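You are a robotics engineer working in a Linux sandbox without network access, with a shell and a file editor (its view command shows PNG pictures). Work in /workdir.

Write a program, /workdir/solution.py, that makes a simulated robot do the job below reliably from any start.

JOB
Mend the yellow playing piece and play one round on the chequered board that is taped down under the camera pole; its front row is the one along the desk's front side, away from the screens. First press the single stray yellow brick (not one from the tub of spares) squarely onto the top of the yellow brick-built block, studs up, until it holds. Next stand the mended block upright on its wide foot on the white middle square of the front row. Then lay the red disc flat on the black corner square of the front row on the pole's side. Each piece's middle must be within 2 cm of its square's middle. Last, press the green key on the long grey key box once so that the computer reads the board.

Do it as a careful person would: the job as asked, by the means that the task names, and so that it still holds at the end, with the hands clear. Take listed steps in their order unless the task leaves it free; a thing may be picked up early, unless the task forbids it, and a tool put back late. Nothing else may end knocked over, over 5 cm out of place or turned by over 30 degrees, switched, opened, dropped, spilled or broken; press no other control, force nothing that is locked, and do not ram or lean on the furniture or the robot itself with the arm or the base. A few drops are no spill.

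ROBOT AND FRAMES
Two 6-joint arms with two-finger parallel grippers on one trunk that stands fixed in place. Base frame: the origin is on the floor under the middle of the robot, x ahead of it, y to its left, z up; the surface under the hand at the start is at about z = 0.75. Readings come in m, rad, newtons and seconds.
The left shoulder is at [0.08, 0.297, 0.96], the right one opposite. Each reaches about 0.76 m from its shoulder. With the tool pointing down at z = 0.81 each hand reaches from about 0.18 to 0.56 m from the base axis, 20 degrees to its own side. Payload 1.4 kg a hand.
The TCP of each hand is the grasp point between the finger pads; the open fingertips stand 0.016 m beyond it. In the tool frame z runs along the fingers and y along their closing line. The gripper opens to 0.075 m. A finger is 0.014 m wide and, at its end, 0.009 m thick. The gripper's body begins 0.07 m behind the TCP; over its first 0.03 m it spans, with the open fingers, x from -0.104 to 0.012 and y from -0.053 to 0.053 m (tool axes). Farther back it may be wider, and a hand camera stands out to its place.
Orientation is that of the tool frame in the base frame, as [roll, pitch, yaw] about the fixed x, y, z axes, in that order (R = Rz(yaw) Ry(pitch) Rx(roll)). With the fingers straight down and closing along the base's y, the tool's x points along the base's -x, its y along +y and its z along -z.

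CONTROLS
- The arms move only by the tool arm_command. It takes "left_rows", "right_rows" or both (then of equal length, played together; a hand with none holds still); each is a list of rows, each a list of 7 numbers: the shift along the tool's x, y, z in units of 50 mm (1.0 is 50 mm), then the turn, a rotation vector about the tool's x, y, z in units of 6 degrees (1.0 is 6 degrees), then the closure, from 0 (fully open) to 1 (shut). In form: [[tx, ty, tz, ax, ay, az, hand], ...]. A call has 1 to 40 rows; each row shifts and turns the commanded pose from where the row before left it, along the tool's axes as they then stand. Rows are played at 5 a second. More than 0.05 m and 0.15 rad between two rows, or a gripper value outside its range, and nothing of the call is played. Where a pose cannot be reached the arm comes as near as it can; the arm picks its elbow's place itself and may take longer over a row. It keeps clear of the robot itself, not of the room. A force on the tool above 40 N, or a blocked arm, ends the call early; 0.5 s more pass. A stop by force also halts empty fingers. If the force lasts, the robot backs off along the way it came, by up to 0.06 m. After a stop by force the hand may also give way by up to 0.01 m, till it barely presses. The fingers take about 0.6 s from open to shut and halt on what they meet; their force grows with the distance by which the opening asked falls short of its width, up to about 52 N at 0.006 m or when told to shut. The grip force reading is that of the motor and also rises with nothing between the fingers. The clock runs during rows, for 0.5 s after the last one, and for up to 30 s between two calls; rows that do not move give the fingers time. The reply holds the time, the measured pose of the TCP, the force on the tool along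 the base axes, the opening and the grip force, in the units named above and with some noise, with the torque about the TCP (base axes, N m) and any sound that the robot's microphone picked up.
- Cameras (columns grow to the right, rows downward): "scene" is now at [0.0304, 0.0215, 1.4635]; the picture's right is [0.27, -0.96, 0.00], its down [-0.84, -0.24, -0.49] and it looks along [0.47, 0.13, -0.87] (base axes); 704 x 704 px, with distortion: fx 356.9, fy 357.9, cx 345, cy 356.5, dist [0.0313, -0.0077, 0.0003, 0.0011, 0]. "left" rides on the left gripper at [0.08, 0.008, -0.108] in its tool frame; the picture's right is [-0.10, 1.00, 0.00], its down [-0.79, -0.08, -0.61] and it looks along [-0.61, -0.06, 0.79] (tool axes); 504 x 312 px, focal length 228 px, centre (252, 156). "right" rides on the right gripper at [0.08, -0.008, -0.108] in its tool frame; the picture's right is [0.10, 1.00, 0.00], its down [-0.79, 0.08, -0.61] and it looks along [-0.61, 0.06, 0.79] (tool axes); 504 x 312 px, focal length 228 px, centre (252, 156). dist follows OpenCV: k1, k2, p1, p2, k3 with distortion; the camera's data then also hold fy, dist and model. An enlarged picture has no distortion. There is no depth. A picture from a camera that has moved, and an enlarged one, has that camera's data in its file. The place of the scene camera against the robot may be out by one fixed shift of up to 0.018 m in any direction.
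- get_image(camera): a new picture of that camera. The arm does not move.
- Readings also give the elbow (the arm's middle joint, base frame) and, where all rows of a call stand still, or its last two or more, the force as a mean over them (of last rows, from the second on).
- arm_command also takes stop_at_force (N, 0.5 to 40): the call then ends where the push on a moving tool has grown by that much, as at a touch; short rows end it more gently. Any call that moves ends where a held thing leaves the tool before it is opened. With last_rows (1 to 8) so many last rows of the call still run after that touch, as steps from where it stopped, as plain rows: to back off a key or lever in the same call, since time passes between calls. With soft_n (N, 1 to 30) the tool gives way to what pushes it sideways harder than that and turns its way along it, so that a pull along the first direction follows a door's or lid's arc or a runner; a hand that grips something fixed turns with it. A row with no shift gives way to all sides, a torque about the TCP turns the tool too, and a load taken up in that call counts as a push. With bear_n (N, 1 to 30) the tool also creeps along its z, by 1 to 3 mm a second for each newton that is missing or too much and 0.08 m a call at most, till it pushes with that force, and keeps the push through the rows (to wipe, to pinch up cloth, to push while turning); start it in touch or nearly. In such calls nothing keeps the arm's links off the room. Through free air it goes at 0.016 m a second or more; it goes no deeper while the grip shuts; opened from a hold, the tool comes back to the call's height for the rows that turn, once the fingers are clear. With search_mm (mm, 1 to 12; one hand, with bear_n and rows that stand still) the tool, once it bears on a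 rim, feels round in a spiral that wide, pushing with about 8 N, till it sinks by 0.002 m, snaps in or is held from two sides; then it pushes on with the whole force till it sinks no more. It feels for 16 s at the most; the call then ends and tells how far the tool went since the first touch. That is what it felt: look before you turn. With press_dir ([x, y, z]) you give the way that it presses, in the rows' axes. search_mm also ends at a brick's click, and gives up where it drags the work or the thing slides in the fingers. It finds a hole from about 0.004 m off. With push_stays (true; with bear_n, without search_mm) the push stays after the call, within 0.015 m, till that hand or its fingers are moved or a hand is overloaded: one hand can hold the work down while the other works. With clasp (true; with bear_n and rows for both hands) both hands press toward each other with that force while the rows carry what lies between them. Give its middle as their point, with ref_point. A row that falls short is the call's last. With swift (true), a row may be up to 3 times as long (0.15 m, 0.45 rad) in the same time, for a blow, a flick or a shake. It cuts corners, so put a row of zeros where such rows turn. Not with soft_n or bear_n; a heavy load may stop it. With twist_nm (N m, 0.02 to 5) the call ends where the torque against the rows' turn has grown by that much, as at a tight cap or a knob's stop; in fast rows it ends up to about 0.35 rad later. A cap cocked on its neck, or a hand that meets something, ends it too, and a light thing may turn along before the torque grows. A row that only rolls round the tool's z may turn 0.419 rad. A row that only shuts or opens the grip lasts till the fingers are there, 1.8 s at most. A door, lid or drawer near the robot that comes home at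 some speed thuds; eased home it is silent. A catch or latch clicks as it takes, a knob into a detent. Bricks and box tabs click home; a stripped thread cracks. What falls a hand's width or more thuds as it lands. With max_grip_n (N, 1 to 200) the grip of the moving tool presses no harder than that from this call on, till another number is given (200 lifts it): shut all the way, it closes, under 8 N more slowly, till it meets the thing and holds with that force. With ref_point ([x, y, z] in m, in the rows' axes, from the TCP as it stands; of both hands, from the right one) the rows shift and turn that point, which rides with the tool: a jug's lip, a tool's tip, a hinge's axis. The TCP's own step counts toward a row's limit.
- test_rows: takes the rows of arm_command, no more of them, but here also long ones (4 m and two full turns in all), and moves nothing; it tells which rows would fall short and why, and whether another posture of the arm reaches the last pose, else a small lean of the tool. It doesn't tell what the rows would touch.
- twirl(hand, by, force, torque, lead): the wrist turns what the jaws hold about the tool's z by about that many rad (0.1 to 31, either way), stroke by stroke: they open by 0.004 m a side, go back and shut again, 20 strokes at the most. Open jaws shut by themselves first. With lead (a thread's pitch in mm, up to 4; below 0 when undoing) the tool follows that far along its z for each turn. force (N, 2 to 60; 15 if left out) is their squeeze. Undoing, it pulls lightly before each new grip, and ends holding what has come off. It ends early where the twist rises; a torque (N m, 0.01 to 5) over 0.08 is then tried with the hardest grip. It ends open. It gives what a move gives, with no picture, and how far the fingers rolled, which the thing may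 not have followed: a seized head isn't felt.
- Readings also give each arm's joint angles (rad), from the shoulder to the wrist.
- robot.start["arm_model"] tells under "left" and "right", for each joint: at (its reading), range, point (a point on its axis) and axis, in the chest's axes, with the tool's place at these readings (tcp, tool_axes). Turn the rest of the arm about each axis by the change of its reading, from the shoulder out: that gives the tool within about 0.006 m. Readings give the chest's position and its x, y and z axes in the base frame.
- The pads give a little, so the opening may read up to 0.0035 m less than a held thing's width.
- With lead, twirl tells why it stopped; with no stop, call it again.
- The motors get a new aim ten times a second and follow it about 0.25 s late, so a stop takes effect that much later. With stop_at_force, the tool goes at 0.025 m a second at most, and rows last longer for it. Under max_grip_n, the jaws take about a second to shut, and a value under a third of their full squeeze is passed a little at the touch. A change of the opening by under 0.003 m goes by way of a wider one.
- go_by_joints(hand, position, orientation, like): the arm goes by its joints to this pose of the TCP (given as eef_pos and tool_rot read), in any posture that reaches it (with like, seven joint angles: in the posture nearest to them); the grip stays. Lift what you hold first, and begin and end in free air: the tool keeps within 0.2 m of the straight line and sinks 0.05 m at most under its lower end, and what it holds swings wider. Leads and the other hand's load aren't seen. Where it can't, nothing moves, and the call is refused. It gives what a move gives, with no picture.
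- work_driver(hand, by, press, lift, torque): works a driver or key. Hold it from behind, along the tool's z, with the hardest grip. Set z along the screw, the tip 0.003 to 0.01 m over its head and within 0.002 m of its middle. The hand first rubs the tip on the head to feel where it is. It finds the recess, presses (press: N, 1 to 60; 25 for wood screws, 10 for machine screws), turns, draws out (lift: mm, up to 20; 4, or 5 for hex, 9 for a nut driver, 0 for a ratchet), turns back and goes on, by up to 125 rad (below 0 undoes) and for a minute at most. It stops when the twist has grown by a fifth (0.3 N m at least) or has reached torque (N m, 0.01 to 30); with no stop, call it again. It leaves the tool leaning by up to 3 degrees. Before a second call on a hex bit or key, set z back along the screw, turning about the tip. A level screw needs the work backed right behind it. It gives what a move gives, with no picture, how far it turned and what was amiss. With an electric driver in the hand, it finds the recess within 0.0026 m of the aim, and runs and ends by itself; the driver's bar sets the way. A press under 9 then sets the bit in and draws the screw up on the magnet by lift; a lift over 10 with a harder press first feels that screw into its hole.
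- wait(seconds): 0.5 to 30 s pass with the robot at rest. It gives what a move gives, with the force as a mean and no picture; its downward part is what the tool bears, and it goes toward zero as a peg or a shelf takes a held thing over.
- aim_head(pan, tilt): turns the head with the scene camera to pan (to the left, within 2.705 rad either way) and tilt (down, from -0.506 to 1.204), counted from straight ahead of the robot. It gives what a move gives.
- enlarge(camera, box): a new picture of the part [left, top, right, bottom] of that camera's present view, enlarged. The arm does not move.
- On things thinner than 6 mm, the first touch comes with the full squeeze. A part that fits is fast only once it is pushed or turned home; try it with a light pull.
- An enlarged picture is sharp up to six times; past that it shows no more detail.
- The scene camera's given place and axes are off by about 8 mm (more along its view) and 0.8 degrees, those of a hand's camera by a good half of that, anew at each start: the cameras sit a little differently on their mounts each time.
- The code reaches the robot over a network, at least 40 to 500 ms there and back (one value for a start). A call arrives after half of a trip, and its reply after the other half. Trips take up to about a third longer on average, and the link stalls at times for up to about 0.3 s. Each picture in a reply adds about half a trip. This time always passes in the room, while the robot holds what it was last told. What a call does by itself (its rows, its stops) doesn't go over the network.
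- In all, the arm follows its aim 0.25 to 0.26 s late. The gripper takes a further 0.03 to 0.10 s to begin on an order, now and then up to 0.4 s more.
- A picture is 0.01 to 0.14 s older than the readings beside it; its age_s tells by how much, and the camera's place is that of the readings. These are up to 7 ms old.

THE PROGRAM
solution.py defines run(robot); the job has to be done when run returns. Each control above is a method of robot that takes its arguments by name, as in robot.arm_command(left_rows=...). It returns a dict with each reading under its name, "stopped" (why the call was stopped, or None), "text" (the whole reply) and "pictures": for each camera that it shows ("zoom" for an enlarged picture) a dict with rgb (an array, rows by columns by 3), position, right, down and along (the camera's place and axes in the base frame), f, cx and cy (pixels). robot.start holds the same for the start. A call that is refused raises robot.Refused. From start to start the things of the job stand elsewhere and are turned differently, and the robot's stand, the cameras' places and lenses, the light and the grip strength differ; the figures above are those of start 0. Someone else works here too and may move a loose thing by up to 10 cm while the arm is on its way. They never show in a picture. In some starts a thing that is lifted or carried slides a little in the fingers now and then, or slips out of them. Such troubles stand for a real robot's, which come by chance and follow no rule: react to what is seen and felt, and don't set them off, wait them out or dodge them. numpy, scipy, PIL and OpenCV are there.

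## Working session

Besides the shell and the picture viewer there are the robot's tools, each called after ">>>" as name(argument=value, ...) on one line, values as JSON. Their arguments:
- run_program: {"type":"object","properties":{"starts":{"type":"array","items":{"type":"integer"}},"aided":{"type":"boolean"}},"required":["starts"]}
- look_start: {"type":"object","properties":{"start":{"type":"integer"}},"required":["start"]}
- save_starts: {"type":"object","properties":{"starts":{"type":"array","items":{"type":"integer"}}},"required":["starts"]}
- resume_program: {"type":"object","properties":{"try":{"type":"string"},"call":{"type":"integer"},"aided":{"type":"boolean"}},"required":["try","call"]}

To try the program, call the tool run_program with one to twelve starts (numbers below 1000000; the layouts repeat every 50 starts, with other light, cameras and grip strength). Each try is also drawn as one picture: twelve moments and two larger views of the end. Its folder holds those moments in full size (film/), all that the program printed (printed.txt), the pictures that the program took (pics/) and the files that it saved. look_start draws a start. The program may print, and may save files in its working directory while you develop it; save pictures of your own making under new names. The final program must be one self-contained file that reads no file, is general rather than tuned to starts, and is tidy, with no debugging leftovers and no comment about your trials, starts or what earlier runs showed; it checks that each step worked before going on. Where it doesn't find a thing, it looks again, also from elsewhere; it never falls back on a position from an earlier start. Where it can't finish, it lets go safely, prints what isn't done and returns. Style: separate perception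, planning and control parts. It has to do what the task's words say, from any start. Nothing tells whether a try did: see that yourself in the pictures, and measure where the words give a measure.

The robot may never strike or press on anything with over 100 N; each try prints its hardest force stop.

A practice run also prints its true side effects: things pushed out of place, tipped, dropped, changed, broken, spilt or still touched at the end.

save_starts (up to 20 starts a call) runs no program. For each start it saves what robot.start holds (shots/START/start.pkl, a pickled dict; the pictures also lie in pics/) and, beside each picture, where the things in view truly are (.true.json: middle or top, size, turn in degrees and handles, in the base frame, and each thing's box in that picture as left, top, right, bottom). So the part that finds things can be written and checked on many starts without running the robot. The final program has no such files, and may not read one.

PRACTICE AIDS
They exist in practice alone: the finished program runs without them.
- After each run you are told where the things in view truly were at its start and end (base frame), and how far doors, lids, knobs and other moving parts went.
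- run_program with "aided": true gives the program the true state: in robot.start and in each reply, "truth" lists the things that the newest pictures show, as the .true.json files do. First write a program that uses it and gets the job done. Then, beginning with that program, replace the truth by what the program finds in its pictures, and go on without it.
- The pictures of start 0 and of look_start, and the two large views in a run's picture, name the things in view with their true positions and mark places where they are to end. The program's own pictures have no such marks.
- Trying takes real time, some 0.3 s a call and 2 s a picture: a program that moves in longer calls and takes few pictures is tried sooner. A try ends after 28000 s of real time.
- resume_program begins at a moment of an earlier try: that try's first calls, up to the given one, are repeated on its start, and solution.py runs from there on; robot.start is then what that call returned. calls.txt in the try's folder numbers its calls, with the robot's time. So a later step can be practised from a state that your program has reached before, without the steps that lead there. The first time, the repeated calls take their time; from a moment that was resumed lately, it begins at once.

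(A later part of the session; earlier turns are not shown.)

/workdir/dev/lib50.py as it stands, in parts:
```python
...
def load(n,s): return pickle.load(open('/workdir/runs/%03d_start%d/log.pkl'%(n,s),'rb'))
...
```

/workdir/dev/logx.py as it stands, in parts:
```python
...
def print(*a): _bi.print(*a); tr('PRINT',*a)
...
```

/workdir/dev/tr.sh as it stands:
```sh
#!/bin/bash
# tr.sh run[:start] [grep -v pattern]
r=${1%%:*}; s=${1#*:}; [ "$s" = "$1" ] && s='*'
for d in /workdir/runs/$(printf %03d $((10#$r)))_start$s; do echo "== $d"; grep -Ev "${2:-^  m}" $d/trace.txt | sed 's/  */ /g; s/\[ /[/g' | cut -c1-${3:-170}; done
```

>>> run_program(starts=[150,151,152,153,154,155,156,157,158,159,160,162])

```text
start 150: the program ran to its end; ended at 274 s after 197 calls; force stops 0; side effects: none; picture: runs/056_start150/film.png
truly, at the start (base frame, m): middle brick middle [0.296, 0.117, 0.774], turned 129.0 degrees; block middle [0.302, 0.122, 0.755], turned 129.0 degrees; front centre square top [0.479, 0.163, 0.753], turned -90.0 degrees; disc middle [0.254, 0.031, 0.753], turned -83.0 degrees; front right square top [0.479, 0.105, 0.753], turned -90.0 degrees; read key middle [0.499, -0.144, 0.782], slid to -0.0 (shut 0.0, open 0.002); top brick middle [0.27, 0.23, 0.755], turned -90.0 degrees; lower brick middle [0.296, 0.117, 0.764], turned 129.0 degrees; foot brick middle [0.29, 0.112, 0.755], turned 129.0 degrees; hint key middle [0.499, -0.178, 0.781], slid to -0.0 (shut 0.0, open 0.002); new key middle [0.499, -0.212, 0.781], slid to -0.0 (shut 0.0, open 0.002); key box middle [0.495, -0.22, 0.765], turned -90.0 degrees; save key middle [0.499, -0.246, 0.781], slid to -0.0 (shut 0.0, open 0.002); camera shutter middle [0.523,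 0.141, 1.225], slid to 0.022 (shut 0.0, open 0.022); white wire middle [0.5, 0.5, 0.754]; level dial middle [0.497, -0.29, 0.788], turned to 0.0 degrees (shut 0.0, open 70.0)
truly, at the end (base frame, m): middle brick middle [0.477, 0.164, 0.777], turned 165.0 degrees; block middle [0.479, 0.172, 0.758], turned 165.0 degrees; front centre square top [0.479, 0.163, 0.753], turned -90.0 degrees; disc middle [0.479, 0.098, 0.756], turned -53.0 degrees; front right square top [0.479, 0.105, 0.753], turned -90.0 degrees; read key middle [0.499, -0.144, 0.782], slid to -0.0 (shut 0.0, open 0.002); level dial middle [0.497, -0.29, 0.788], turned to 0.0 degrees (shut 0.0, open 70.0); save key middle [0.499, -0.246, 0.781], slid to -0.0 (shut 0.0, open 0.002); new key middle [0.499, -0.212, 0.781], slid to -0.0 (shut 0.0, open 0.002); piece tray middle [0.525, -0.435, 0.761], turned -90.0 degrees; key box middle [0.495, -0.22, 0.765], turned -90.0 degrees; white wire middle [0.5, 0.5, 0.754]; top brick middle [0.477, 0.164, 0.787], turned -15.0 degrees; hint key middle [0.499, -0.178, 0.781], slid to -0.0 (shut 0.0, open 0.002); lower brick middle [0.477, 0.164, 0.768], turned 165.0 degrees; foot brick middle [0.474, 0.156, 0.758], turned 165.0 degrees
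truly, parts that move: read key slides from 0 (shut) to 2 (open) mm: -0 at the start, -0 to 1.5 on the way, -0 at the end; hint key slides from 0 (shut) to 2 (open) mm: -0 at the start, -0 to -0 on the way, -0 at the end; new key slides from 0 (shut) to 2 (open) mm: -0 at the start, -0 to -0 on the way, -0 at the end; save key slides from 0 (shut) to 2 (open) mm: -0 at the start, -0 to -0 on the way, -0 at the end; camera shutter slides from 0 (shut) to 22 (open) mm: 22 at the start, 22 to 22 on the way, 22 at the end; level dial turns from 0 (shut) to 70 (open) degrees: 0 at the start, 0 to 0 on the way, 0 at the end
t70 press<press_home snap 
t260 sink<tap click 
All steps are done.

start 151: the program ran to its end; ended at 460 s after 242 calls; force stops 0; side effects: none; picture: runs/056_start151/film.png
truly, at the start (base frame, m): middle brick middle [0.368, 0.158, 0.774], turned -154.0 degrees; block middle [0.365, 0.165, 0.755], turned -154.0 degrees; front centre square top [0.479, 0.163, 0.753], turned -90.0 degrees; disc middle [0.221, -0.052, 0.753], turned -60.0 degrees; front right square top [0.479, 0.105, 0.753], turned -90.0 degrees; read key middle [0.499, -0.144, 0.782], slid to -0.0 (shut 0.0, open 0.002); top brick middle [0.27, 0.23, 0.755], turned -90.0 degrees; lower brick middle [0.368, 0.158, 0.764], turned -154.0 degrees; foot brick middle [0.372, 0.151, 0.755], turned -154.0 degrees; hint key middle [0.499, -0.178, 0.781], slid to -0.0 (shut 0.0, open 0.002); new key middle [0.499, -0.212, 0.781], slid to -0.0 (shut 0.0, open 0.002); key box middle [0.495, -0.22, 0.765], turned -90.0 degrees; save key middle [0.499, -0.246, 0.781], slid to -0.0 (shut 0.0, open 0.002); camera shutter middle [0.523, 0.141, 1.225], slid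 to 0.022 (shut 0.0, open 0.022); level dial middle [0.497, -0.29, 0.788], turned to 0.0 degrees (shut 0.0, open 70.0); white wire middle [0.5, 0.5, 0.754]
truly, at the end (base frame, m): middle brick middle [0.476, 0.165, 0.777], turned -105.0 degrees; block middle [0.468, 0.167, 0.758], turned -105.0 degrees; front centre square top [0.479, 0.163, 0.753], turned -90.0 degrees; disc middle [0.478, 0.101, 0.756], turned -11.0 degrees; front right square top [0.479, 0.105, 0.753], turned -90.0 degrees; read key middle [0.499, -0.144, 0.782], slid to -0.0 (shut 0.0, open 0.002); level dial middle [0.497, -0.29, 0.788], turned to 0.0 degrees (shut 0.0, open 70.0); save key middle [0.499, -0.246, 0.781], slid to -0.0 (shut 0.0, open 0.002); white wire middle [0.5, 0.5, 0.754]; piece tray middle [0.525, -0.435, 0.761], turned -90.0 degrees; new key middle [0.499, -0.212, 0.781], slid to -0.0 (shut 0.0, open 0.002); key box middle [0.495, -0.22, 0.765], turned -90.0 degrees; top brick middle [0.476, 0.165, 0.787], turned 75.0 degrees; hint key middle [0.499, -0.178, 0.781], slid to -0.0 (shut 0.0, open 0.002); lower brick middle [0.476, 0.165, 0.768], turned -105.0 degrees; foot brick middle [0.483, 0.163, 0.758], turned -105.0 degrees
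truly, parts that move: read key slides from 0 (shut) to 2 (open) mm: -0 at the start, -0 to 1.5 on the way, -0 at the end; hint key slides from 0 (shut) to 2 (open) mm: -0 at the start, -0 to -0 on the way, -0 at the end; new key slides from 0 (shut) to 2 (open) mm: -0 at the start, -0 to -0 on the way, -0 at the end; save key slides from 0 (shut) to 2 (open) mm: -0 at the start, -0 to -0 on the way, -0 at the end; camera shutter slides from 0 (shut) to 22 (open) mm: 22 at the start, 22 to 22 on the way, 22 at the end; level dial turns from 0 (shut) to 70 (open) degrees: 0 at the start, 0 to 0 on the way, 0 at the end
t99 press<press_home snap 
t441 sink<tap click 
All steps are done.

start 152: the program ran to its end; ended at 446 s after 253 calls; force stops 0; side effects: none; picture: runs/056_start152/film.png
truly, at the start (base frame, m): middle brick middle [0.187, 0.055, 0.774], turned 100.0 degrees; block middle [0.195, 0.056, 0.755], turned 100.0 degrees; front centre square top [0.529, 0.113, 0.753], turned -90.0 degrees; disc middle [0.338, -0.135, 0.753], turned 99.0 degrees; front right square top [0.529, 0.055, 0.753], turned -90.0 degrees; read key middle [0.549, -0.194, 0.782], slid to -0.0 (shut 0.0, open 0.002); top brick middle [0.32, 0.18, 0.755], turned -90.0 degrees; hint key middle [0.549, -0.228, 0.781], slid to -0.0 (shut 0.0, open 0.002); new key middle [0.549, -0.262, 0.781], slid to -0.0 (shut 0.0, open 0.002); key box middle [0.545, -0.27, 0.765], turned -90.0 degrees; save key middle [0.549, -0.296, 0.781], slid to -0.0 (shut 0.0, open 0.002); level dial middle [0.547, -0.34, 0.788], turned to 0.0 degrees (shut 0.0, open 70.0); camera shutter middle [0.573, 0.091, 1.225], slid to 0.022 (shut 0.0, open 0.022); camera lead middle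 [0.709, -0.176, 1.079]
truly, at the end (base frame, m): middle brick middle [0.526, 0.115, 0.777], turned 165.0 degrees; block middle [0.528, 0.123, 0.758], turned 165.0 degrees; front centre square top [0.529, 0.113, 0.753], turned -90.0 degrees; disc middle [0.531, 0.054, 0.756], turned 53.0 degrees; front right square top [0.529, 0.055, 0.753], turned -90.0 degrees; read key middle [0.549, -0.194, 0.782], slid to -0.0 (shut 0.0, open 0.002); level dial middle [0.547, -0.34, 0.788], turned to 0.0 degrees (shut 0.0, open 70.0); save key middle [0.549, -0.296, 0.781], slid to -0.0 (shut 0.0, open 0.002); new key middle [0.549, -0.262, 0.781], slid to -0.0 (shut 0.0, open 0.002); key box middle [0.545, -0.27, 0.765], turned -90.0 degrees; white wire middle [0.55, 0.451, 0.754]; hint key middle [0.549, -0.228, 0.781], slid to -0.0 (shut 0.0, open 0.002); piece tray middle [0.575, -0.485, 0.761], turned -90.0 degrees; red wire middle [0.589, 0.468, 0.754]; top brick middle [0.526, 0.115, 0.787], turned -15.0 degrees; lower brick middle [0.526, 0.115, 0.768], turned 165.0 degrees
truly, parts that move: read key slides from 0 (shut) to 2 (open) mm: -0 at the start, -0 to 1.5 on the way, -0 at the end; hint key slides from 0 (shut) to 2 (open) mm: -0 at the start, -0 to -0 on the way, -0 at the end; new key slides from 0 (shut) to 2 (open) mm: -0 at the start, -0 to -0 on the way, -0 at the end; save key slides from 0 (shut) to 2 (open) mm: -0 at the start, -0 to -0 on the way, -0 at the end; level dial turns from 0 (shut) to 70 (open) degrees: 0 at the start, 0 to 0 on the way, 0 at the end; camera shutter slides from 0 (shut) to 22 (open) mm: 22 at the start, 22 to 22 on the way, 22 at the end; wide monitor power key slides from 0 (shut) to 2 (open) mm: -0 at the start,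 -0 to -0 on the way, -0 at the end
t203 press<press_home snap 
t428 sink<tap click 
All steps are done.

start 153: the program ran to its end; ended at 331 s after 187 calls; force stops 0; side effects: none; picture: runs/056_start153/film.png
truly, at the start (base frame, m): middle brick middle [0.264, 0.198, 0.774], turned -85.0 degrees; block middle [0.256, 0.197, 0.755], turned -85.0 degrees; front centre square top [0.529, 0.163, 0.753], turned -90.0 degrees; disc middle [0.29, -0.208, 0.753], turned -113.0 degrees; front right square top [0.529, 0.105, 0.753], turned -90.0 degrees; read key middle [0.549, -0.144, 0.782], slid to -0.0 (shut 0.0, open 0.002); lower brick middle [0.264, 0.198, 0.764], turned -85.0 degrees; foot brick middle [0.272, 0.199, 0.755], turned -85.0 degrees; top brick middle [0.32, 0.23, 0.755], turned -90.0 degrees; camera shutter middle [0.573, 0.141, 1.225], slid to 0.022 (shut 0.0, open 0.022); hint key middle [0.549, -0.178, 0.781], slid to -0.0 (shut 0.0, open 0.002); new key middle [0.549, -0.212, 0.781], slid to -0.0 (shut 0.0, open 0.002); key box middle [0.545, -0.22, 0.765], turned -90.0 degrees; save key middle [0.549, -0.246, 0.781], slid to -0.0 (shut 0.0, open 0.002); level dial middle [0.547, -0.29, 0.788], turned to 0.0 degrees (shut 0.0, open 70.0)
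truly, at the end (base frame, m): middle brick middle [0.529, 0.169, 0.777], turned -121.0 degrees; block middle [0.522, 0.173, 0.758], turned -121.0 degrees; front centre square top [0.529, 0.163, 0.753], turned -90.0 degrees; disc middle [0.53, 0.101, 0.756], turned -114.0 degrees; front right square top [0.529, 0.105, 0.753], turned -90.0 degrees; read key middle [0.549, -0.144, 0.782], slid to -0.0 (shut 0.0, open 0.002); level dial middle [0.547, -0.29, 0.788], turned to 0.0 degrees (shut 0.0, open 70.0); save key middle [0.549, -0.246, 0.781], slid to -0.0 (shut 0.0, open 0.002); white wire middle [0.55, 0.5, 0.754]; new key middle [0.549, -0.212, 0.781], slid to -0.0 (shut 0.0, open 0.002); top brick middle [0.529, 0.169, 0.787], turned -121.0 degrees; piece tray middle [0.575, -0.435, 0.761], turned -90.0 degrees; key box middle [0.545, -0.22, 0.765], turned -90.0 degrees; lower brick middle [0.529, 0.169, 0.768], turned -121.0 degrees; hint key middle [0.549, -0.178, 0.781], slid to -0.0 (shut 0.0, open 0.002); foot brick middle [0.536, 0.165, 0.758], turned -121.0 degrees
truly, parts that move: read key slides from 0 (shut) to 2 (open) mm: -0 at the start, -0 to 1.5 on the way, -0 at the end; camera shutter slides from 0 (shut) to 22 (open) mm: 22 at the start, 22 to 22 on the way, 22 at the end; hint key slides from 0 (shut) to 2 (open) mm: -0 at the start, -0 to -0 on the way, -0 at the end; new key slides from 0 (shut) to 2 (open) mm: -0 at the start, -0 to -0 on the way, -0 at the end; save key slides from 0 (shut) to 2 (open) mm: -0 at the start, -0 to -0 on the way, -0 at the end; level dial turns from 0 (shut) to 70 (open) degrees: 0 at the start, 0 to 0 on the way, 0 at the end; upright monitor power key slides from 0 (shut) to 2 (open) mm: -0 at the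 start, -0 to -0 on the way, -0 at the end
t78 press<press_home snap 
t312 sink<tap click 
All steps are done.

start 154: the program ran to its end; ended at 324 s after 216 calls; force stops 0; side effects: none; picture: runs/056_start154/film.png
truly, at the start (base frame, m): middle brick middle [0.322, -0.004, 0.774], turned 64.0 degrees; block middle [0.329, -0.008, 0.755], turned 64.0 degrees; front centre square top [0.579, 0.163, 0.753], turned -90.0 degrees; disc middle [0.386, -0.008, 0.753], turned 102.0 degrees; front right square top [0.579, 0.105, 0.753], turned -90.0 degrees; read key middle [0.599, -0.144, 0.782], slid to -0.0 (shut 0.0, open 0.002); top brick middle [0.37, 0.23, 0.755], turned -90.0 degrees; lower brick middle [0.322, -0.004, 0.764], turned 64.0 degrees; foot brick middle [0.315, -0.001, 0.755], turned 64.0 degrees; hint key middle [0.599, -0.178, 0.781], slid to -0.0 (shut 0.0, open 0.002); new key middle [0.599, -0.212, 0.781], slid to -0.0 (shut 0.0, open 0.002); key box middle [0.595, -0.22, 0.765], turned -90.0 degrees; save key middle [0.599, -0.246, 0.781], slid to -0.0 (shut 0.0, open 0.002); level dial middle [0.597, -0.29, 0.788], turned to 0.0 degrees (shut 0.0, open 70.0); camera shutter middle [0.623, 0.141, 1.225], slid to 0.022 (shut 0.0, open 0.022)
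truly, at the end (base frame, m): middle brick middle [0.577, 0.164, 0.777], turned 165.0 degrees; block middle [0.579, 0.171, 0.758], turned 165.0 degrees; front centre square top [0.579, 0.163, 0.753], turned -90.0 degrees; disc middle [0.581, 0.097, 0.756], turned -135.0 degrees; front right square top [0.579, 0.105, 0.753], turned -90.0 degrees; read key middle [0.599, -0.144, 0.782], slid to -0.0 (shut 0.0, open 0.002); level dial middle [0.597, -0.29, 0.788], turned to 0.0 degrees (shut 0.0, open 70.0); save key middle [0.599, -0.246, 0.781], slid to -0.0 (shut 0.0, open 0.002); new key middle [0.599, -0.212, 0.781], slid to -0.0 (shut 0.0, open 0.002); white wire middle [0.6, 0.5, 0.754]; key box middle [0.595, -0.22, 0.765], turned -90.0 degrees; piece tray middle [0.625, -0.435, 0.761], turned -90.0 degrees; top brick middle [0.577, 0.164, 0.787], turned -15.0 degrees; hint key middle [0.599, -0.178, 0.781], slid to -0.0 (shut 0.0, open 0.002); lower brick middle [0.577, 0.164, 0.768], turned 165.0 degrees; foot brick middle [0.575, 0.156, 0.758], turned 165.0 degrees
truly, parts that move: read key slides from 0 (shut) to 2 (open) mm: -0 at the start, -0 to 1.5 on the way, -0 at the end; hint key slides from 0 (shut) to 2 (open) mm: -0 at the start, -0 to -0 on the way, -0 at the end; new key slides from 0 (shut) to 2 (open) mm: -0 at the start, -0 to -0 on the way, -0 at the end; save key slides from 0 (shut) to 2 (open) mm: -0 at the start, -0 to -0 on the way, -0 at the end; level dial turns from 0 (shut) to 70 (open) degrees: 0 at the start, 0 to 0 on the way, 0 at the end; camera shutter slides from 0 (shut) to 22 (open) mm: 22 at the start, 22 to 22 on the way, 22 at the end; brighter key slides from 0 (shut) to 2 (open) mm: -0 at the start, -0 to -0 on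 the way, -0 at the end; dimmer key slides from 0 (shut) to 2 (open) mm: -0 at the start, -0 to -0 on the way, -0 at the end
t95 press<press_home snap 
t310 sink<tap click 
All steps are done.

start 155: the program ran to its end; ended at 370 s after 191 calls; force stops 0; side effects: none; picture: runs/056_start155/film.png
truly, at the start (base frame, m): middle brick middle [0.449, 0.004, 0.774], turned -139.0 degrees; block middle [0.444, 0.01, 0.755], turned -139.0 degrees; front centre square top [0.579, 0.113, 0.753], turned -90.0 degrees; disc middle [0.425, -0.07, 0.753], turned 62.0 degrees; front right square top [0.579, 0.055, 0.753], turned -90.0 degrees; read key middle [0.599, -0.194, 0.782], slid to -0.0 (shut 0.0, open 0.002); top brick middle [0.37, 0.18, 0.755], turned -90.0 degrees; lower brick middle [0.449, 0.004, 0.764], turned -139.0 degrees; foot brick middle [0.454, -0.002, 0.755], turned -139.0 degrees; camera shutter middle [0.623, 0.091, 1.225], slid to 0.022 (shut 0.0, open 0.022); hint key middle [0.599, -0.228, 0.781], slid to -0.0 (shut 0.0, open 0.002); new key middle [0.599, -0.262, 0.781], slid to -0.0 (shut 0.0, open 0.002); key box middle [0.595, -0.27, 0.765], turned -90.0 degrees
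truly, at the end (base frame, m): middle brick middle [0.581, 0.113, 0.777], turned -104.0 degrees; block middle [0.573, 0.115, 0.758], turned -104.0 degrees; front centre square top [0.579, 0.113, 0.753], turned -90.0 degrees; disc middle [0.584, 0.055, 0.756], turned 152.0 degrees; front right square top [0.579, 0.055, 0.753], turned -90.0 degrees; read key middle [0.599, -0.194, 0.782], slid to -0.0 (shut 0.0, open 0.002); level dial middle [0.597, -0.34, 0.788], turned to 0.0 degrees (shut 0.0, open 70.0); save key middle [0.599, -0.296, 0.781], slid to -0.0 (shut 0.0, open 0.002); new key middle [0.599, -0.262, 0.781], slid to -0.0 (shut 0.0, open 0.002); key box middle [0.595, -0.27, 0.765], turned -90.0 degrees; white wire middle [0.6, 0.45, 0.754]; hint key middle [0.599, -0.228, 0.781], slid to -0.0 (shut 0.0, open 0.002); piece tray middle [0.625, -0.485, 0.761], turned -90.0 degrees; red wire middle [0.639, 0.468, 0.754]
truly, parts that move: read key slides from 0 (shut) to 2 (open) mm: -0 at the start, -0 to 1.5 on the way, -0 at the end; camera shutter slides from 0 (shut) to 22 (open) mm: 22 at the start, 22 to 22 on the way, 22 at the end; hint key slides from 0 (shut) to 2 (open) mm: -0 at the start, -0 to -0 on the way, -0 at the end; new key slides from 0 (shut) to 2 (open) mm: -0 at the start, -0 to -0 on the way, -0 at the end; level dial turns from 0 (shut) to 70 (open) degrees: 0 at the start, 0 to 0 on the way, 0 at the end; save key slides from 0 (shut) to 2 (open) mm: -0 at the start, -0 to -0 on the way, -0 at the end; upright monitor power key slides from 0 (shut) to 2 (open) mm: -0 at the start, -0 to -0 on the way, -0 at the end
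t95 press<press_home snap 
t350 sink<tap click 
All steps are done.

start 156: the program ran to its end; ended at 346 s after 226 calls; force stops 0; side effects: none; picture: runs/056_start156/film.png
truly, at the start (base frame, m): middle brick middle [0.364, 0.082, 0.774], turned 55.0 degrees; block middle [0.371, 0.077, 0.755], turned 55.0 degrees; front centre square top [0.579, 0.063, 0.753], turned -90.0 degrees; disc middle [0.333, -0.03, 0.753], turned 42.0 degrees; front right square top [0.579, 0.005, 0.753], turned -90.0 degrees; read key middle [0.599, -0.244, 0.782], slid to -0.0 (shut 0.0, open 0.002); lower brick middle [0.364, 0.082, 0.764], turned 55.0 degrees; foot brick middle [0.357, 0.086, 0.755], turned 55.0 degrees; top brick middle [0.37, 0.13, 0.755], turned -90.0 degrees; hint key middle [0.599, -0.278, 0.781], slid to -0.0 (shut 0.0, open 0.002); new key middle [0.599, -0.312, 0.781], slid to -0.0 (shut 0.0, open 0.002); key box middle [0.595, -0.32, 0.765], turned -90.0 degrees; save key middle [0.599, -0.346, 0.781], slid to -0.0 (shut 0.0, open 0.002); level dial middle [0.597, -0.39, 0.788], turned to 0.0 degrees (shut 0.0, open 70.0); camera shutter middle [0.623, 0.041, 1.225], slid to 0.022 (shut 0.0, open 0.022); camera lead middle [0.759, -0.226, 1.079]
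truly, at the end (base frame, m): middle brick middle [0.58, 0.064, 0.777], turned 60.0 degrees; block middle [0.587, 0.06, 0.758], turned 60.0 degrees; front centre square top [0.579, 0.063, 0.753], turned -90.0 degrees; disc middle [0.587, 0.007, 0.756], turned 1.0 degrees; front right square top [0.579, 0.005, 0.753], turned -90.0 degrees; read key middle [0.599, -0.244, 0.782], slid to -0.0 (shut 0.0, open 0.002); level dial middle [0.597, -0.39, 0.788], turned to 0.0 degrees (shut 0.0, open 70.0); save key middle [0.599, -0.346, 0.781], slid to -0.0 (shut 0.0, open 0.002); new key middle [0.599, -0.312, 0.781], slid to -0.0 (shut 0.0, open 0.002); key box middle [0.595, -0.32, 0.765], turned -90.0 degrees; hint key middle [0.599, -0.278, 0.781], slid to -0.0 (shut 0.0, open 0.002); white wire middle [0.6, 0.4, 0.754]; red wire middle [0.639, 0.418, 0.754]; piece tray middle [0.625, -0.535, 0.761], turned -90.0 degrees; computer mouse middle [0.57, 0.635, 0.769], turned -82.0 degrees
truly, parts that move: read key slides from 0 (shut) to 2 (open) mm: -0 at the start, -0 to 1.5 on the way, -0 at the end; hint key slides from 0 (shut) to 2 (open) mm: -0 at the start, -0 to -0 on the way, -0 at the end; new key slides from 0 (shut) to 2 (open) mm: -0 at the start, -0 to -0 on the way, -0 at the end; save key slides from 0 (shut) to 2 (open) mm: -0 at the start, -0 to -0 on the way, -0 at the end; level dial turns from 0 (shut) to 70 (open) degrees: 0 at the start, 0 to 0 on the way, 0 at the end; camera shutter slides from 0 (shut) to 22 (open) mm: 22 at the start, 22 to 22 on the way, 22 at the end; upright monitor power key slides from 0 (shut) to 2 (open) mm: -0 at the start, -0 to -0 on the way, -0 at the end; brighter key slides from 0 (shut) to 2 (open) mm: -0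 at the start, -0 to -0 on the way, -0 at the end
t126 press<press_home snap 
t331 sink<tap click 
All steps are done.

start 157: the program ran to its end; ended at 484 s after 258 calls; force stops 0; side effects: none; picture: runs/056_start157/film.png
truly, at the start (base frame, m): middle brick middle [0.274, 0.119, 0.774], turned 59.0 degrees; block middle [0.281, 0.115, 0.755], turned 59.0 degrees; front centre square top [0.479, 0.113, 0.753], turned -90.0 degrees; disc middle [0.211, -0.046, 0.753], turned 75.0 degrees; front right square top [0.479, 0.055, 0.753], turned -90.0 degrees; read key middle [0.499, -0.194, 0.782], slid to -0.0 (shut 0.0, open 0.002); lower brick middle [0.274, 0.119, 0.764], turned 59.0 degrees; top brick middle [0.27, 0.18, 0.755], turned -90.0 degrees; foot brick middle [0.267, 0.123, 0.755], turned 59.0 degrees; hint key middle [0.499, -0.228, 0.781], slid to -0.0 (shut 0.0, open 0.002); camera shutter middle [0.523, 0.091, 1.225], slid to 0.022 (shut 0.0, open 0.022); new key middle [0.499, -0.262, 0.781], slid to -0.0 (shut 0.0, open 0.002); key box middle [0.495, -0.27, 0.765], turned -90.0 degrees; save key middle [0.499, -0.296, 0.781], slid to -0.0 (shut 0.0, open 0.002); camera lead middle [0.659, -0.176, 1.079]; level dial middle [0.497, -0.34, 0.788], turned to 0.0 degrees (shut 0.0, open 70.0)
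truly, at the end (base frame, m): middle brick middle [0.479, 0.117, 0.777], turned -120.0 degrees; block middle [0.472, 0.121, 0.758], turned -120.0 degrees; front centre square top [0.479, 0.113, 0.753], turned -90.0 degrees; disc middle [0.475, 0.053, 0.756], turned -104.0 degrees; front right square top [0.479, 0.055, 0.753], turned -90.0 degrees; read key middle [0.499, -0.194, 0.782], slid to -0.0 (shut 0.0, open 0.002); level dial middle [0.497, -0.34, 0.788], turned to 0.0 degrees (shut 0.0, open 70.0); save key middle [0.499, -0.296, 0.781], slid to -0.0 (shut 0.0, open 0.002); new key middle [0.499, -0.262, 0.781], slid to -0.0 (shut 0.0, open 0.002); key box middle [0.495, -0.27, 0.765], turned -90.0 degrees; white wire middle [0.5, 0.45, 0.754]; hint key middle [0.499, -0.228, 0.781], slid to -0.0 (shut 0.0, open 0.002); piece tray middle [0.525, -0.485, 0.761], turned -90.0 degrees; red wire middle [0.539, 0.468, 0.754]; top brick middle [0.479, 0.117, 0.787], turned 60.0 degrees; lower brick middle [0.479, 0.117, 0.768], turned -120.0 degrees
truly, parts that move: read key slides from 0 (shut) to 2 (open) mm: -0 at the start, -0 to 1.5 on the way, -0 at the end; hint key slides from 0 (shut) to 2 (open) mm: -0 at the start, -0 to -0 on the way, -0 at the end; camera shutter slides from 0 (shut) to 22 (open) mm: 22 at the start, 22 to 22 on the way, 22 at the end; new key slides from 0 (shut) to 2 (open) mm: -0 at the start, -0 to -0 on the way, -0 at the end; save key slides from 0 (shut) to 2 (open) mm: -0 at the start, -0 to -0 on the way, -0 at the end; level dial turns from 0 (shut) to 70 (open) degrees: 0 at the start, 0 to 0 on the way, 0 at the end; computer power key slides from 0 (shut) to 2 (open) mm: -0 at the start, -0 to -0 on the way, -0 at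 the end
t465 sink<tap click 
All steps are done.

start 158: the program ran to its end; ended at 309 s after 206 calls; force stops 0; side effects: none; picture: runs/056_start158/film.png
truly, at the start (base frame, m): middle brick middle [0.401, 0.035, 0.774], turned 83.0 degrees; block middle [0.409, 0.034, 0.755], turned 83.0 degrees; front centre square top [0.529, 0.063, 0.753], turned -90.0 degrees; disc middle [0.375, -0.052, 0.753], turned 91.0 degrees; front right square top [0.529, 0.005, 0.753], turned -90.0 degrees; read key middle [0.549, -0.244, 0.782], slid to -0.0 (shut 0.0, open 0.002); top brick middle [0.32, 0.13, 0.755], turned -90.0 degrees; lower brick middle [0.401, 0.035, 0.764], turned 83.0 degrees; foot brick middle [0.393, 0.036, 0.755], turned 83.0 degrees; hint key middle [0.549, -0.278, 0.781], slid to -0.0 (shut 0.0, open 0.002); new key middle [0.549, -0.312, 0.781], slid to -0.0 (shut 0.0, open 0.002); key box middle [0.545, -0.32, 0.765], turned -90.0 degrees; save key middle [0.549, -0.346, 0.781], slid to -0.0 (shut 0.0, open 0.002); level dial middle [0.547, -0.39, 0.788], turned to 0.0 degrees (shut 0.0, open 70.0); camera shutter middle [0.573, 0.041, 1.225], slid to 0.022 (shut 0.0, open 0.022); camera lead middle [0.709, -0.226, 1.079]
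truly, at the end (base frame, m): middle brick middle [0.529, 0.066, 0.777], turned 60.0 degrees; block middle [0.536, 0.062, 0.758], turned 60.0 degrees; front centre square top [0.529, 0.063, 0.753], turned -90.0 degrees; disc middle [0.527, 0.0, 0.756], turned 76.0 degrees; front right square top [0.529, 0.005, 0.753], turned -90.0 degrees; read key middle [0.549, -0.244, 0.782], slid to -0.0 (shut 0.0, open 0.002); level dial middle [0.547, -0.39, 0.788], turned to 0.0 degrees (shut 0.0, open 70.0); save key middle [0.549, -0.346, 0.781], slid to -0.0 (shut 0.0, open 0.002); new key middle [0.549, -0.312, 0.781], slid to -0.0 (shut 0.0, open 0.002); key box middle [0.545, -0.32, 0.765], turned -90.0 degrees; hint key middle [0.549, -0.278, 0.781], slid to -0.0 (shut 0.0, open 0.002); white wire middle [0.55, 0.4, 0.754]; red wire middle [0.589, 0.418, 0.754]; piece tray middle [0.575, -0.535, 0.761], turned -90.0 degrees; computer mouse middle [0.52, 0.635, 0.769], turned -82.0 degrees; top brick middle [0.529, 0.066, 0.787], turned -120.0 degrees
truly, parts that move: read key slides from 0 (shut) to 2 (open) mm: -0 at the start, -0 to 1.5 on the way, -0 at the end; hint key slides from 0 (shut) to 2 (open) mm: -0 at the start, -0 to -0 on the way, -0 at the end; new key slides from 0 (shut) to 2 (open) mm: -0 at the start, -0 to -0 on the way, -0 at the end; save key slides from 0 (shut) to 2 (open) mm: -0 at the start, -0 to -0 on the way, -0 at the end; level dial turns from 0 (shut) to 70 (open) degrees: 0 at the start, 0 to 0 on the way, 0 at the end; camera shutter slides from 0 (shut) to 22 (open) mm: 22 at the start, 22 to 22 on the way, 22 at the end; wide monitor power key slides from 0 (shut) to 2 (open) mm: -0 at the start, -0 to -0 on the way, -0 at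 the end; upright monitor power key slides from 0 (shut) to 2 (open) mm: -0 at the start, -0 to -0 on the way, -0 at the end
t86 press<press_home snap 
t292 sink<tap click 
All steps are done.

start 159: the program ran to its end; ended at 343 s after 207 calls; force stops 0; side effects: none; picture: runs/056_start159/film.png
truly, at the start (base frame, m): middle brick middle [0.276, -0.055, 0.774], turned -140.0 degrees; block middle [0.271, -0.049, 0.755], turned -140.0 degrees; front centre square top [0.529, 0.063, 0.753], turned -90.0 degrees; disc middle [0.291, -0.302, 0.753], turned -56.0 degrees; front right square top [0.529, 0.005, 0.753], turned -90.0 degrees; read key middle [0.549, -0.244, 0.782], slid to -0.0 (shut 0.0, open 0.002); top brick middle [0.32, 0.13, 0.755], turned -90.0 degrees; lower brick middle [0.276, -0.055, 0.764], turned -140.0 degrees; foot brick middle [0.281, -0.061, 0.755], turned -140.0 degrees; hint key middle [0.549, -0.278, 0.781], slid to -0.0 (shut 0.0, open 0.002); new key middle [0.549, -0.312, 0.781], slid to -0.0 (shut 0.0, open 0.002); key box middle [0.545, -0.32, 0.765], turned -90.0 degrees; save key middle [0.549, -0.346, 0.781], slid to -0.0 (shut 0.0, open 0.002); camera shutter middle [0.573, 0.041, 1.225], slid to 0.022 (shut 0.0, open 0.022); level dial middle [0.547, -0.39, 0.788], turned to 0.0 degrees (shut 0.0, open 70.0); camera lead middle [0.709, -0.226, 1.079]
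truly, at the end (base frame, m): middle brick middle [0.532, 0.065, 0.777], turned -30.0 degrees; block middle [0.528, 0.058, 0.758], turned -30.0 degrees; front centre square top [0.529, 0.063, 0.753], turned -90.0 degrees; disc middle [0.53, 0.003, 0.756], turned 66.0 degrees; front right square top [0.529, 0.005, 0.753], turned -90.0 degrees; read key middle [0.549, -0.244, 0.782], slid to -0.0 (shut 0.0, open 0.002); level dial middle [0.547, -0.39, 0.788], turned to 0.0 degrees (shut 0.0, open 70.0); save key middle [0.549, -0.346, 0.781], slid to -0.0 (shut 0.0, open 0.002); new key middle [0.549, -0.312, 0.781], slid to -0.0 (shut 0.0, open 0.002); key box middle [0.545, -0.32, 0.765], turned -90.0 degrees; hint key middle [0.549, -0.278, 0.781], slid to -0.0 (shut 0.0, open 0.002); white wire middle [0.55, 0.4, 0.754]; red wire middle [0.589, 0.418, 0.754]; piece tray middle [0.575, -0.535, 0.761], turned -90.0 degrees
truly, parts that move: read key slides from 0 (shut) to 2 (open) mm: -0 at the start, -0 to 1.5 on the way, -0 at the end; hint key slides from 0 (shut) to 2 (open) mm: -0 at the start, -0 to -0 on the way, -0 at the end; new key slides from 0 (shut) to 2 (open) mm: -0 at the start, -0 to -0 on the way, -0 at the end; save key slides from 0 (shut) to 2 (open) mm: -0 at the start, -0 to -0 on the way, -0 at the end; camera shutter slides from 0 (shut) to 22 (open) mm: 22 at the start, 22 to 22 on the way, 22 at the end; level dial turns from 0 (shut) to 70 (open) degrees: 0 at the start, 0 to 0 on the way, 0 at the end; wide monitor power key slides from 0 (shut) to 2 (open) mm: -0 at the start, -0 to -0 on the way, -0 at the end; computer power key slides from 0 (shut) to 2 (open) mm: -0 at the start, -0 to -0 on the way, -0 at the end
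t67 press<press_home snap 
t284 sink<tap click 
All steps are done.

start 160: the program ran to its end; ended at 281 s after 184 calls; force stops 0; side effects: none; picture: runs/056_start160/film.png
truly, at the start (base frame, m): middle brick middle [0.248, 0.031, 0.774], turned -116.0 degrees; block middle [0.241, 0.034, 0.755], turned -116.0 degrees; front centre square top [0.529, 0.063, 0.753], turned -90.0 degrees; disc middle [0.431, -0.277, 0.753], turned 160.0 degrees; front right square top [0.529, 0.005, 0.753], turned -90.0 degrees; read key middle [0.549, -0.244, 0.782], slid to -0.0 (shut 0.0, open 0.002); lower brick middle [0.248, 0.031, 0.764], turned -116.0 degrees; foot brick middle [0.255, 0.027, 0.755], turned -116.0 degrees; top brick middle [0.32, 0.13, 0.755], turned -90.0 degrees; new key middle [0.549, -0.312, 0.781], slid to -0.0 (shut 0.0, open 0.002); key box middle [0.545, -0.32, 0.765], turned -90.0 degrees; save key middle [0.549, -0.346, 0.781], slid to -0.0 (shut 0.0, open 0.002); camera shutter middle [0.573, 0.041, 1.225], slid to 0.022 (shut 0.0, open 0.022); level dial middle [0.547, -0.39, 0.788], turned to 0.0 degrees (shut 0.0, open 70.0); camera lead middle [0.709, -0.226, 1.079]
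truly, at the end (base frame, m): middle brick middle [0.529, 0.065, 0.777], turned -30.0 degrees; block middle [0.525, 0.058, 0.758], turned -30.0 degrees; front centre square top [0.529, 0.063, 0.753], turned -90.0 degrees; disc middle [0.529, 0.007, 0.756], turned -113.0 degrees; front right square top [0.529, 0.005, 0.753], turned -90.0 degrees; read key middle [0.549, -0.244, 0.782], slid to -0.0 (shut 0.0, open 0.002); level dial middle [0.547, -0.39, 0.788], turned to 0.0 degrees (shut 0.0, open 70.0); save key middle [0.549, -0.346, 0.781], slid to -0.0 (shut 0.0, open 0.002); new key middle [0.549, -0.312, 0.781], slid to -0.0 (shut 0.0, open 0.002); key box middle [0.545, -0.32, 0.765], turned -90.0 degrees; hint key middle [0.549, -0.278, 0.781], slid to -0.0 (shut 0.0, open 0.002); white wire middle [0.55, 0.4, 0.754]; red wire middle [0.589, 0.418, 0.754]; piece tray middle [0.575, -0.535, 0.761], turned -90.0 degrees; computer mouse middle [0.52, 0.635, 0.769], turned -82.0 degrees
truly, parts that move: read key slides from 0 (shut) to 2 (open) mm: -0 at the start, -0 to 1.5 on the way, -0 at the end; new key slides from 0 (shut) to 2 (open) mm: -0 at the start, -0 to -0 on the way, -0 at the end; save key slides from 0 (shut) to 2 (open) mm: -0 at the start, -0 to -0 on the way, -0 at the end; camera shutter slides from 0 (shut) to 22 (open) mm: 22 at the start, 22 to 22 on the way, 22 at the end; level dial turns from 0 (shut) to 70 (open) degrees: 0 at the start, 0 to 0 on the way, 0 at the end; hint key slides from 0 (shut) to 2 (open) mm: -0 at the start, -0 to -0 on the way, -0 at the end; upright monitor power key slides from 0 (shut) to 2 (open) mm: -0 at the start, -0 to -0 on the way, -0 at the end; wide monitor power key slides from 0 (shut) to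 2 (open) mm: -0 at the start, -0 to -0 on the way, -0 at the end
t66 press<press_home snap 
t266 sink<tap click 
All steps are done.

start 162: the program ran to its end; ended at 275 s after 184 calls; force stops 0; side effects: none; picture: runs/056_start162/film.png
truly, at the start (base frame, m): middle brick middle [0.339, 0.013, 0.774], turned 179.0 degrees; block middle [0.339, 0.021, 0.755], turned 179.0 degrees; front centre square top [0.479, 0.063, 0.753], turned -90.0 degrees; disc middle [0.305, -0.185, 0.753], turned -78.0 degrees; front right square top [0.479, 0.005, 0.753], turned -90.0 degrees; read key middle [0.499, -0.244, 0.782], slid to -0.0 (shut 0.0, open 0.002); top brick middle [0.27, 0.13, 0.755], turned -90.0 degrees; lower brick middle [0.339, 0.013, 0.764], turned 179.0 degrees; foot brick middle [0.339, 0.005, 0.755], turned 179.0 degrees; hint key middle [0.499, -0.278, 0.781], slid to -0.0 (shut 0.0, open 0.002); new key middle [0.499, -0.312, 0.781], slid to -0.0 (shut 0.0, open 0.002); key box middle [0.495, -0.32, 0.765], turned -90.0 degrees; save key middle [0.499, -0.346, 0.781], slid to -0.0 (shut 0.0, open 0.002); camera shutter middle [0.523, 0.041, 1.225], slid to 0.022 (shut 0.0, open 0.022); level dial middle [0.497, -0.39, 0.788], turned to 0.0 degrees (shut 0.0, open 70.0); camera lead middle [0.659, -0.226, 1.079]
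truly, at the end (base frame, m): middle brick middle [0.477, 0.065, 0.777], turned -120.0 degrees; block middle [0.47, 0.069, 0.758], turned -120.0 degrees; front centre square top [0.479, 0.063, 0.753], turned -90.0 degrees; disc middle [0.475, 0.004, 0.756], turned -84.0 degrees; front right square top [0.479, 0.005, 0.753], turned -90.0 degrees; read key middle [0.499, -0.244, 0.782], slid to -0.0 (shut 0.0, open 0.002); level dial middle [0.497, -0.39, 0.788], turned to 0.0 degrees (shut 0.0, open 70.0); save key middle [0.499, -0.346, 0.781], slid to -0.0 (shut 0.0, open 0.002); new key middle [0.499, -0.312, 0.781], slid to -0.0 (shut 0.0, open 0.002); key box middle [0.495, -0.32, 0.765], turned -90.0 degrees; hint key middle [0.499, -0.278, 0.781], slid to -0.0 (shut 0.0, open 0.002); white wire middle [0.5, 0.4, 0.754]; red wire middle [0.539, 0.418, 0.754]; piece tray middle [0.525, -0.535, 0.761], turned -90.0 degrees; computer mouse middle [0.47, 0.635, 0.769], turned -82.0 degrees; blue data plug middle [0.619, 0.359, 0.758], turned -62.0 degrees
truly, parts that move: read key slides from 0 (shut) to 2 (open) mm: -0 at the start, -0 to 1.5 on the way, -0 at the end; hint key slides from 0 (shut) to 2 (open) mm: -0 at the start, -0 to -0 on the way, -0 at the end; new key slides from 0 (shut) to 2 (open) mm: -0 at the start, -0 to -0 on the way, -0 at the end; save key slides from 0 (shut) to 2 (open) mm: -0 at the start, -0 to -0 on the way, -0 at the end; camera shutter slides from 0 (shut) to 22 (open) mm: 22 at the start, 22 to 22 on the way, 22 at the end; level dial turns from 0 (shut) to 70 (open) degrees: 0 at the start, 0 to 0 on the way, 0 at the end; upright monitor power key slides from 0 (shut) to 2 (open) mm: -0 at the start, -0 to -0 on the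 way, -0 at the end; brighter key slides from 0 (shut) to 2 (open) mm: -0 at the start, -0 to -0 on the way, -0 at the end
t68 press<press_home snap 
t261 sink<tap click 
All steps are done.
```

```bash
cd /workdir; grep -n "HEARD" runs/056_start157/trace.txt; dev/tr.sh 56:157 zzz 140 | awk '/approach/{f=1} f{print; n++} n>75{exit}' | grep -v "gauge_hold edges\|gauge_hold e[0-9]\|gauge_hold BRICK"
```

```text
(no output)
```

```bash
cd /workdir; grep -v "gauge_hold edges\|gauge_hold e[0-9]\|gauge_hold BRICK" runs/056_start157/trace.txt | sed 's/  */ /g; s/\[ /[/g' | cut -c1-130 | awk '/seat_brick/{f=1} f{print; n++} n>60{exit}'
```

```text
 m51 l sink<seat_brick t88 [269.2 105.2 804.1] F4.6 op14.4 
 p24 gauge_seat edges BRICK 0.66 [270.1 102.2 783.8 -5.2 -4.1 57. ]
 p24 gauge_seat e215 o0.92 up1.0 BLOCK 0.70 [270.1 100.2 754.1 -3.9 -0.4 56.9]
gauge_seat [0.3 -0.1 1.2 -3.9 -0.8 0. ]
 m53 l press<press_home t91 [268.2 106.2 800.3] F15.0 op14.4 
 m54 l press<press_home t93 [269.6 105.3 802.8] F3.9 op14.4 
gauge_hold [-4.6 0.7 -19.7 0. 15.9 180. ]
 m56 l rise<holds t96 [267.8 108.1 816.8] F-2.8 op14.4 
gauge_hold [-4. 0.6 -20.4 0. 15.1 -180. ]
 p27 track_piece e197 o0.91 up1.0 BLOCK 0.70 [268. 104.1 767.7 -3. 0.4 57.1]
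 p27 track_piece e191 o0.91 up1.0 BLOCK 0.70 [268. 104.1 767.7 -3. 0.4 57.1]
 m59 l descend<run_in t100 [269.6 106.4 809.4] F1.6 op14.4 
 m60 l sink<touch_down t102 [269.3 105.8 808.3] F1.9 op14.4 
 m61 l sink<touch_down t103 [269.1 106.1 807.4] F2.0 op14.4 
 m62 l sink<touch_down t105 [269.5 106.1 806.1] F2.0 op14.4 
 m63 l sink<touch_down t106 [269.8 105.6 804.9] F1.7 op14.4 
 m64 l sink<touch_down t108 [269.9 105.8 804.7] F1.8 op14.4 
 m65 l sink<touch_down t109 [268.7 106.2 803.7] F1.8 op14.4 
 m66 l sink<touch_down t111 [268.9 106.2 803.2] F2.4 op14.4 
 m67 l sink<touch_down t112 [269.2 106.3 802.9] F3.9 op14.4 
 m68 l sink<touch_down t114 [269.1 106.1 803. ] F2.0 op14.4 
 m69 l set_opening<let_go t115 [269.6 106.1 802.5] F1.9 op23.3 
 m70 l rise<release t118 [267.9 108.2 863.5] F-2.3 op23.3 
 m71 l travel<park t127 [284.9 333.5 944.2] F-3.4 op23.3 
 m72 l travel<park t131 [259.4 379.5 967.6] F-1.1 op23.3 
 p29 find_pieces BRICK NONE ['0.52', '0.51', '0.62', '0.55']
 p29 find_pieces e87 o0.87 up1.0 BLOCK 0.56 [260.2 111.6 781.9 -0. 0. 60. ]
 p29 find_pieces e186 o0.95 up1.0 MENDED 0.62 [271.4 118.4 742.4 -0. -0. 60.7]
 p30 find_pieces DISC NONE []
 p31 find_pieces e59 o0.94 up1.0 DISC 0.89 [211.1 -50.5 754.6 -0. -0. -0. ]
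explain_fits mended block [268.9 117. 750. 0. 0. 60.7]; disc [212.2 -50.7 750. -0. 0. -0. ]
plan_transfer mended block left m1.17 w16 hold [0. 0. -0.] goal [477.7 113.6 753. 0. 0. -119.2]
 m79 l travel<sight t145 [270.9 118.4 829.6] F1.5 op29.4 
 p33 sight_piece e156 o0.93 up1.0 MENDED 0.65 [267.2 108.4 754.9 -2.7 -1.5 57.7]
 m82 l straddle<grip t148 [267.1 112.7 829.9] F-1.0 op29.4 
 m83 l descend<run_in t150 [268.2 111.4 826. ] F1.8 op29.4 
 m84 l descend<run_in t153 [264.5 111.7 817.9] F1.6 op29.4 
 p34 track_piece e241 o0.94 up1.0 MENDED 0.70 [267.1 108.2 754.7 -2.8 -1.6 57.5]
 m86 l sink<straddle t156 [264.7 111.5 790.5] F2.3 op29.4 
 p35 track_piece e256 o0.93 up1.0 MENDED 0.71 [266.7 110.3 752.7 -3.2 -1.4 57.8]
 m88 l sink<straddle t158 [264.6 111.3 787.3] F2.2 op29.4 
 m89 l set_opening<grip t161 [264.4 112.1 785.8] F0.9 op15.5 
 m90 l rise<pick_up t163 [262.1 115. 823.1] F-2.9 op15.5 
gauge_hold [0.3 0.2 -32.8 0. 1.2 0. ]
 m92 l travel<carry_over t173 [400.2 128.9 825.7] F0.1 op15.5 
 m93 l travel<carry_over t178 [476.2 110.7 825.1] F0.3 op15.5 
gauge_hold [0.7 0.2 -33.1 -0. 0.4 -0. ]
 p38 place board BOARD 0.91 [539.4 97.9 756.1 -4.4 -1.1 -1.9]
 m96 l descend<run_in t183 [481.7 109. 821.3] F0.4 op15.5 
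 m97 l descend<run_in t186 [479.9 106.2 813.1] F0.8 op15.5 
 p39 place board BOARD 0.92 [538.4 96.3 757.5 -4. -1.4 -2.2]
 m99 l descend<run_in t190 [479.6 104. 811.9] F0.5 op15.5 
gauge_hold [0.8 0.3 -33.5 -0. 0.8 -0. ]
 m101 l descend<run_in t194 [480.4 103.7 798.4] F1.6 op15.5 
 m102 l descend<run_in t196 [478.3 106.4 794.8] F1.1 op15.5 
 m103 l sink<touch_down t198 [478. 106.3 793.9] F1.2 op15.5 
 m104 l sink<touch_down t199 [478. 106.2 793.8] F1.5 op15.5 
 m105 l sink<touch_down t200 [478.8 106.4 792.6] F1.2 op15.5 
 m106 l sink<touch_down t202 [478.1 106.1 791. ] F1.4 op15.5 
 m107 l sink<touch_down t203 [478.6 106.4 789.7] F0.9 op15.5 
 m108 l sink<touch_down t205 [479.2 106.1 789.4] F1.6 op15.5 
```

```bash
cd /workdir; for d in runs/0[2-5]*_start*; do [ -f $d/trace.txt ] || continue; if grep -q "All steps are done" $d/trace.txt; then if grep -q snap $d/trace.txt; then echo snap; else echo "nosnap $d"; fi; fi; done | sort | uniq -c; grep -l "did not click" runs/*/printed.txt; grep -h -o "click.*" runs/0[3-5]*/trace.txt | sort | uniq -c; grep -h "HEARD" runs/*/trace.txt | sort | uniq -c; python3 - <<'EOF'
import pickle
D=pickle.load(open('/workdir/runs/056_start157/log.pkl','rb'))
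M=[l for l in D['log'] if l['kind']=='move']
for l in M:
    if 87<l['r']['time']<97: print(l['r']['time'],l['r'].get('heard'),[x for x in l['r']['text'].split('\n') if 'hear' in x or 'sound' in x])
D=pickle.load(open('/workdir/runs/056_start158/log.pkl','rb'))
for l in D['log']:
    if l['kind']=='move' and l['r'].get('heard'): print(l['r']['time'],[x for x in l['r']['text'].split('\n') if 'hear' in x or 'sound' in x])
EOF
```

```text
      1 nosnap runs/056_start157
    138 snap
     97 click 
      1 HEARD pop
88.2 None []
90.9 None []
92.8 None []
95.9 None []
86.5 ['heard: snap']
291.9 ['heard: click']
```

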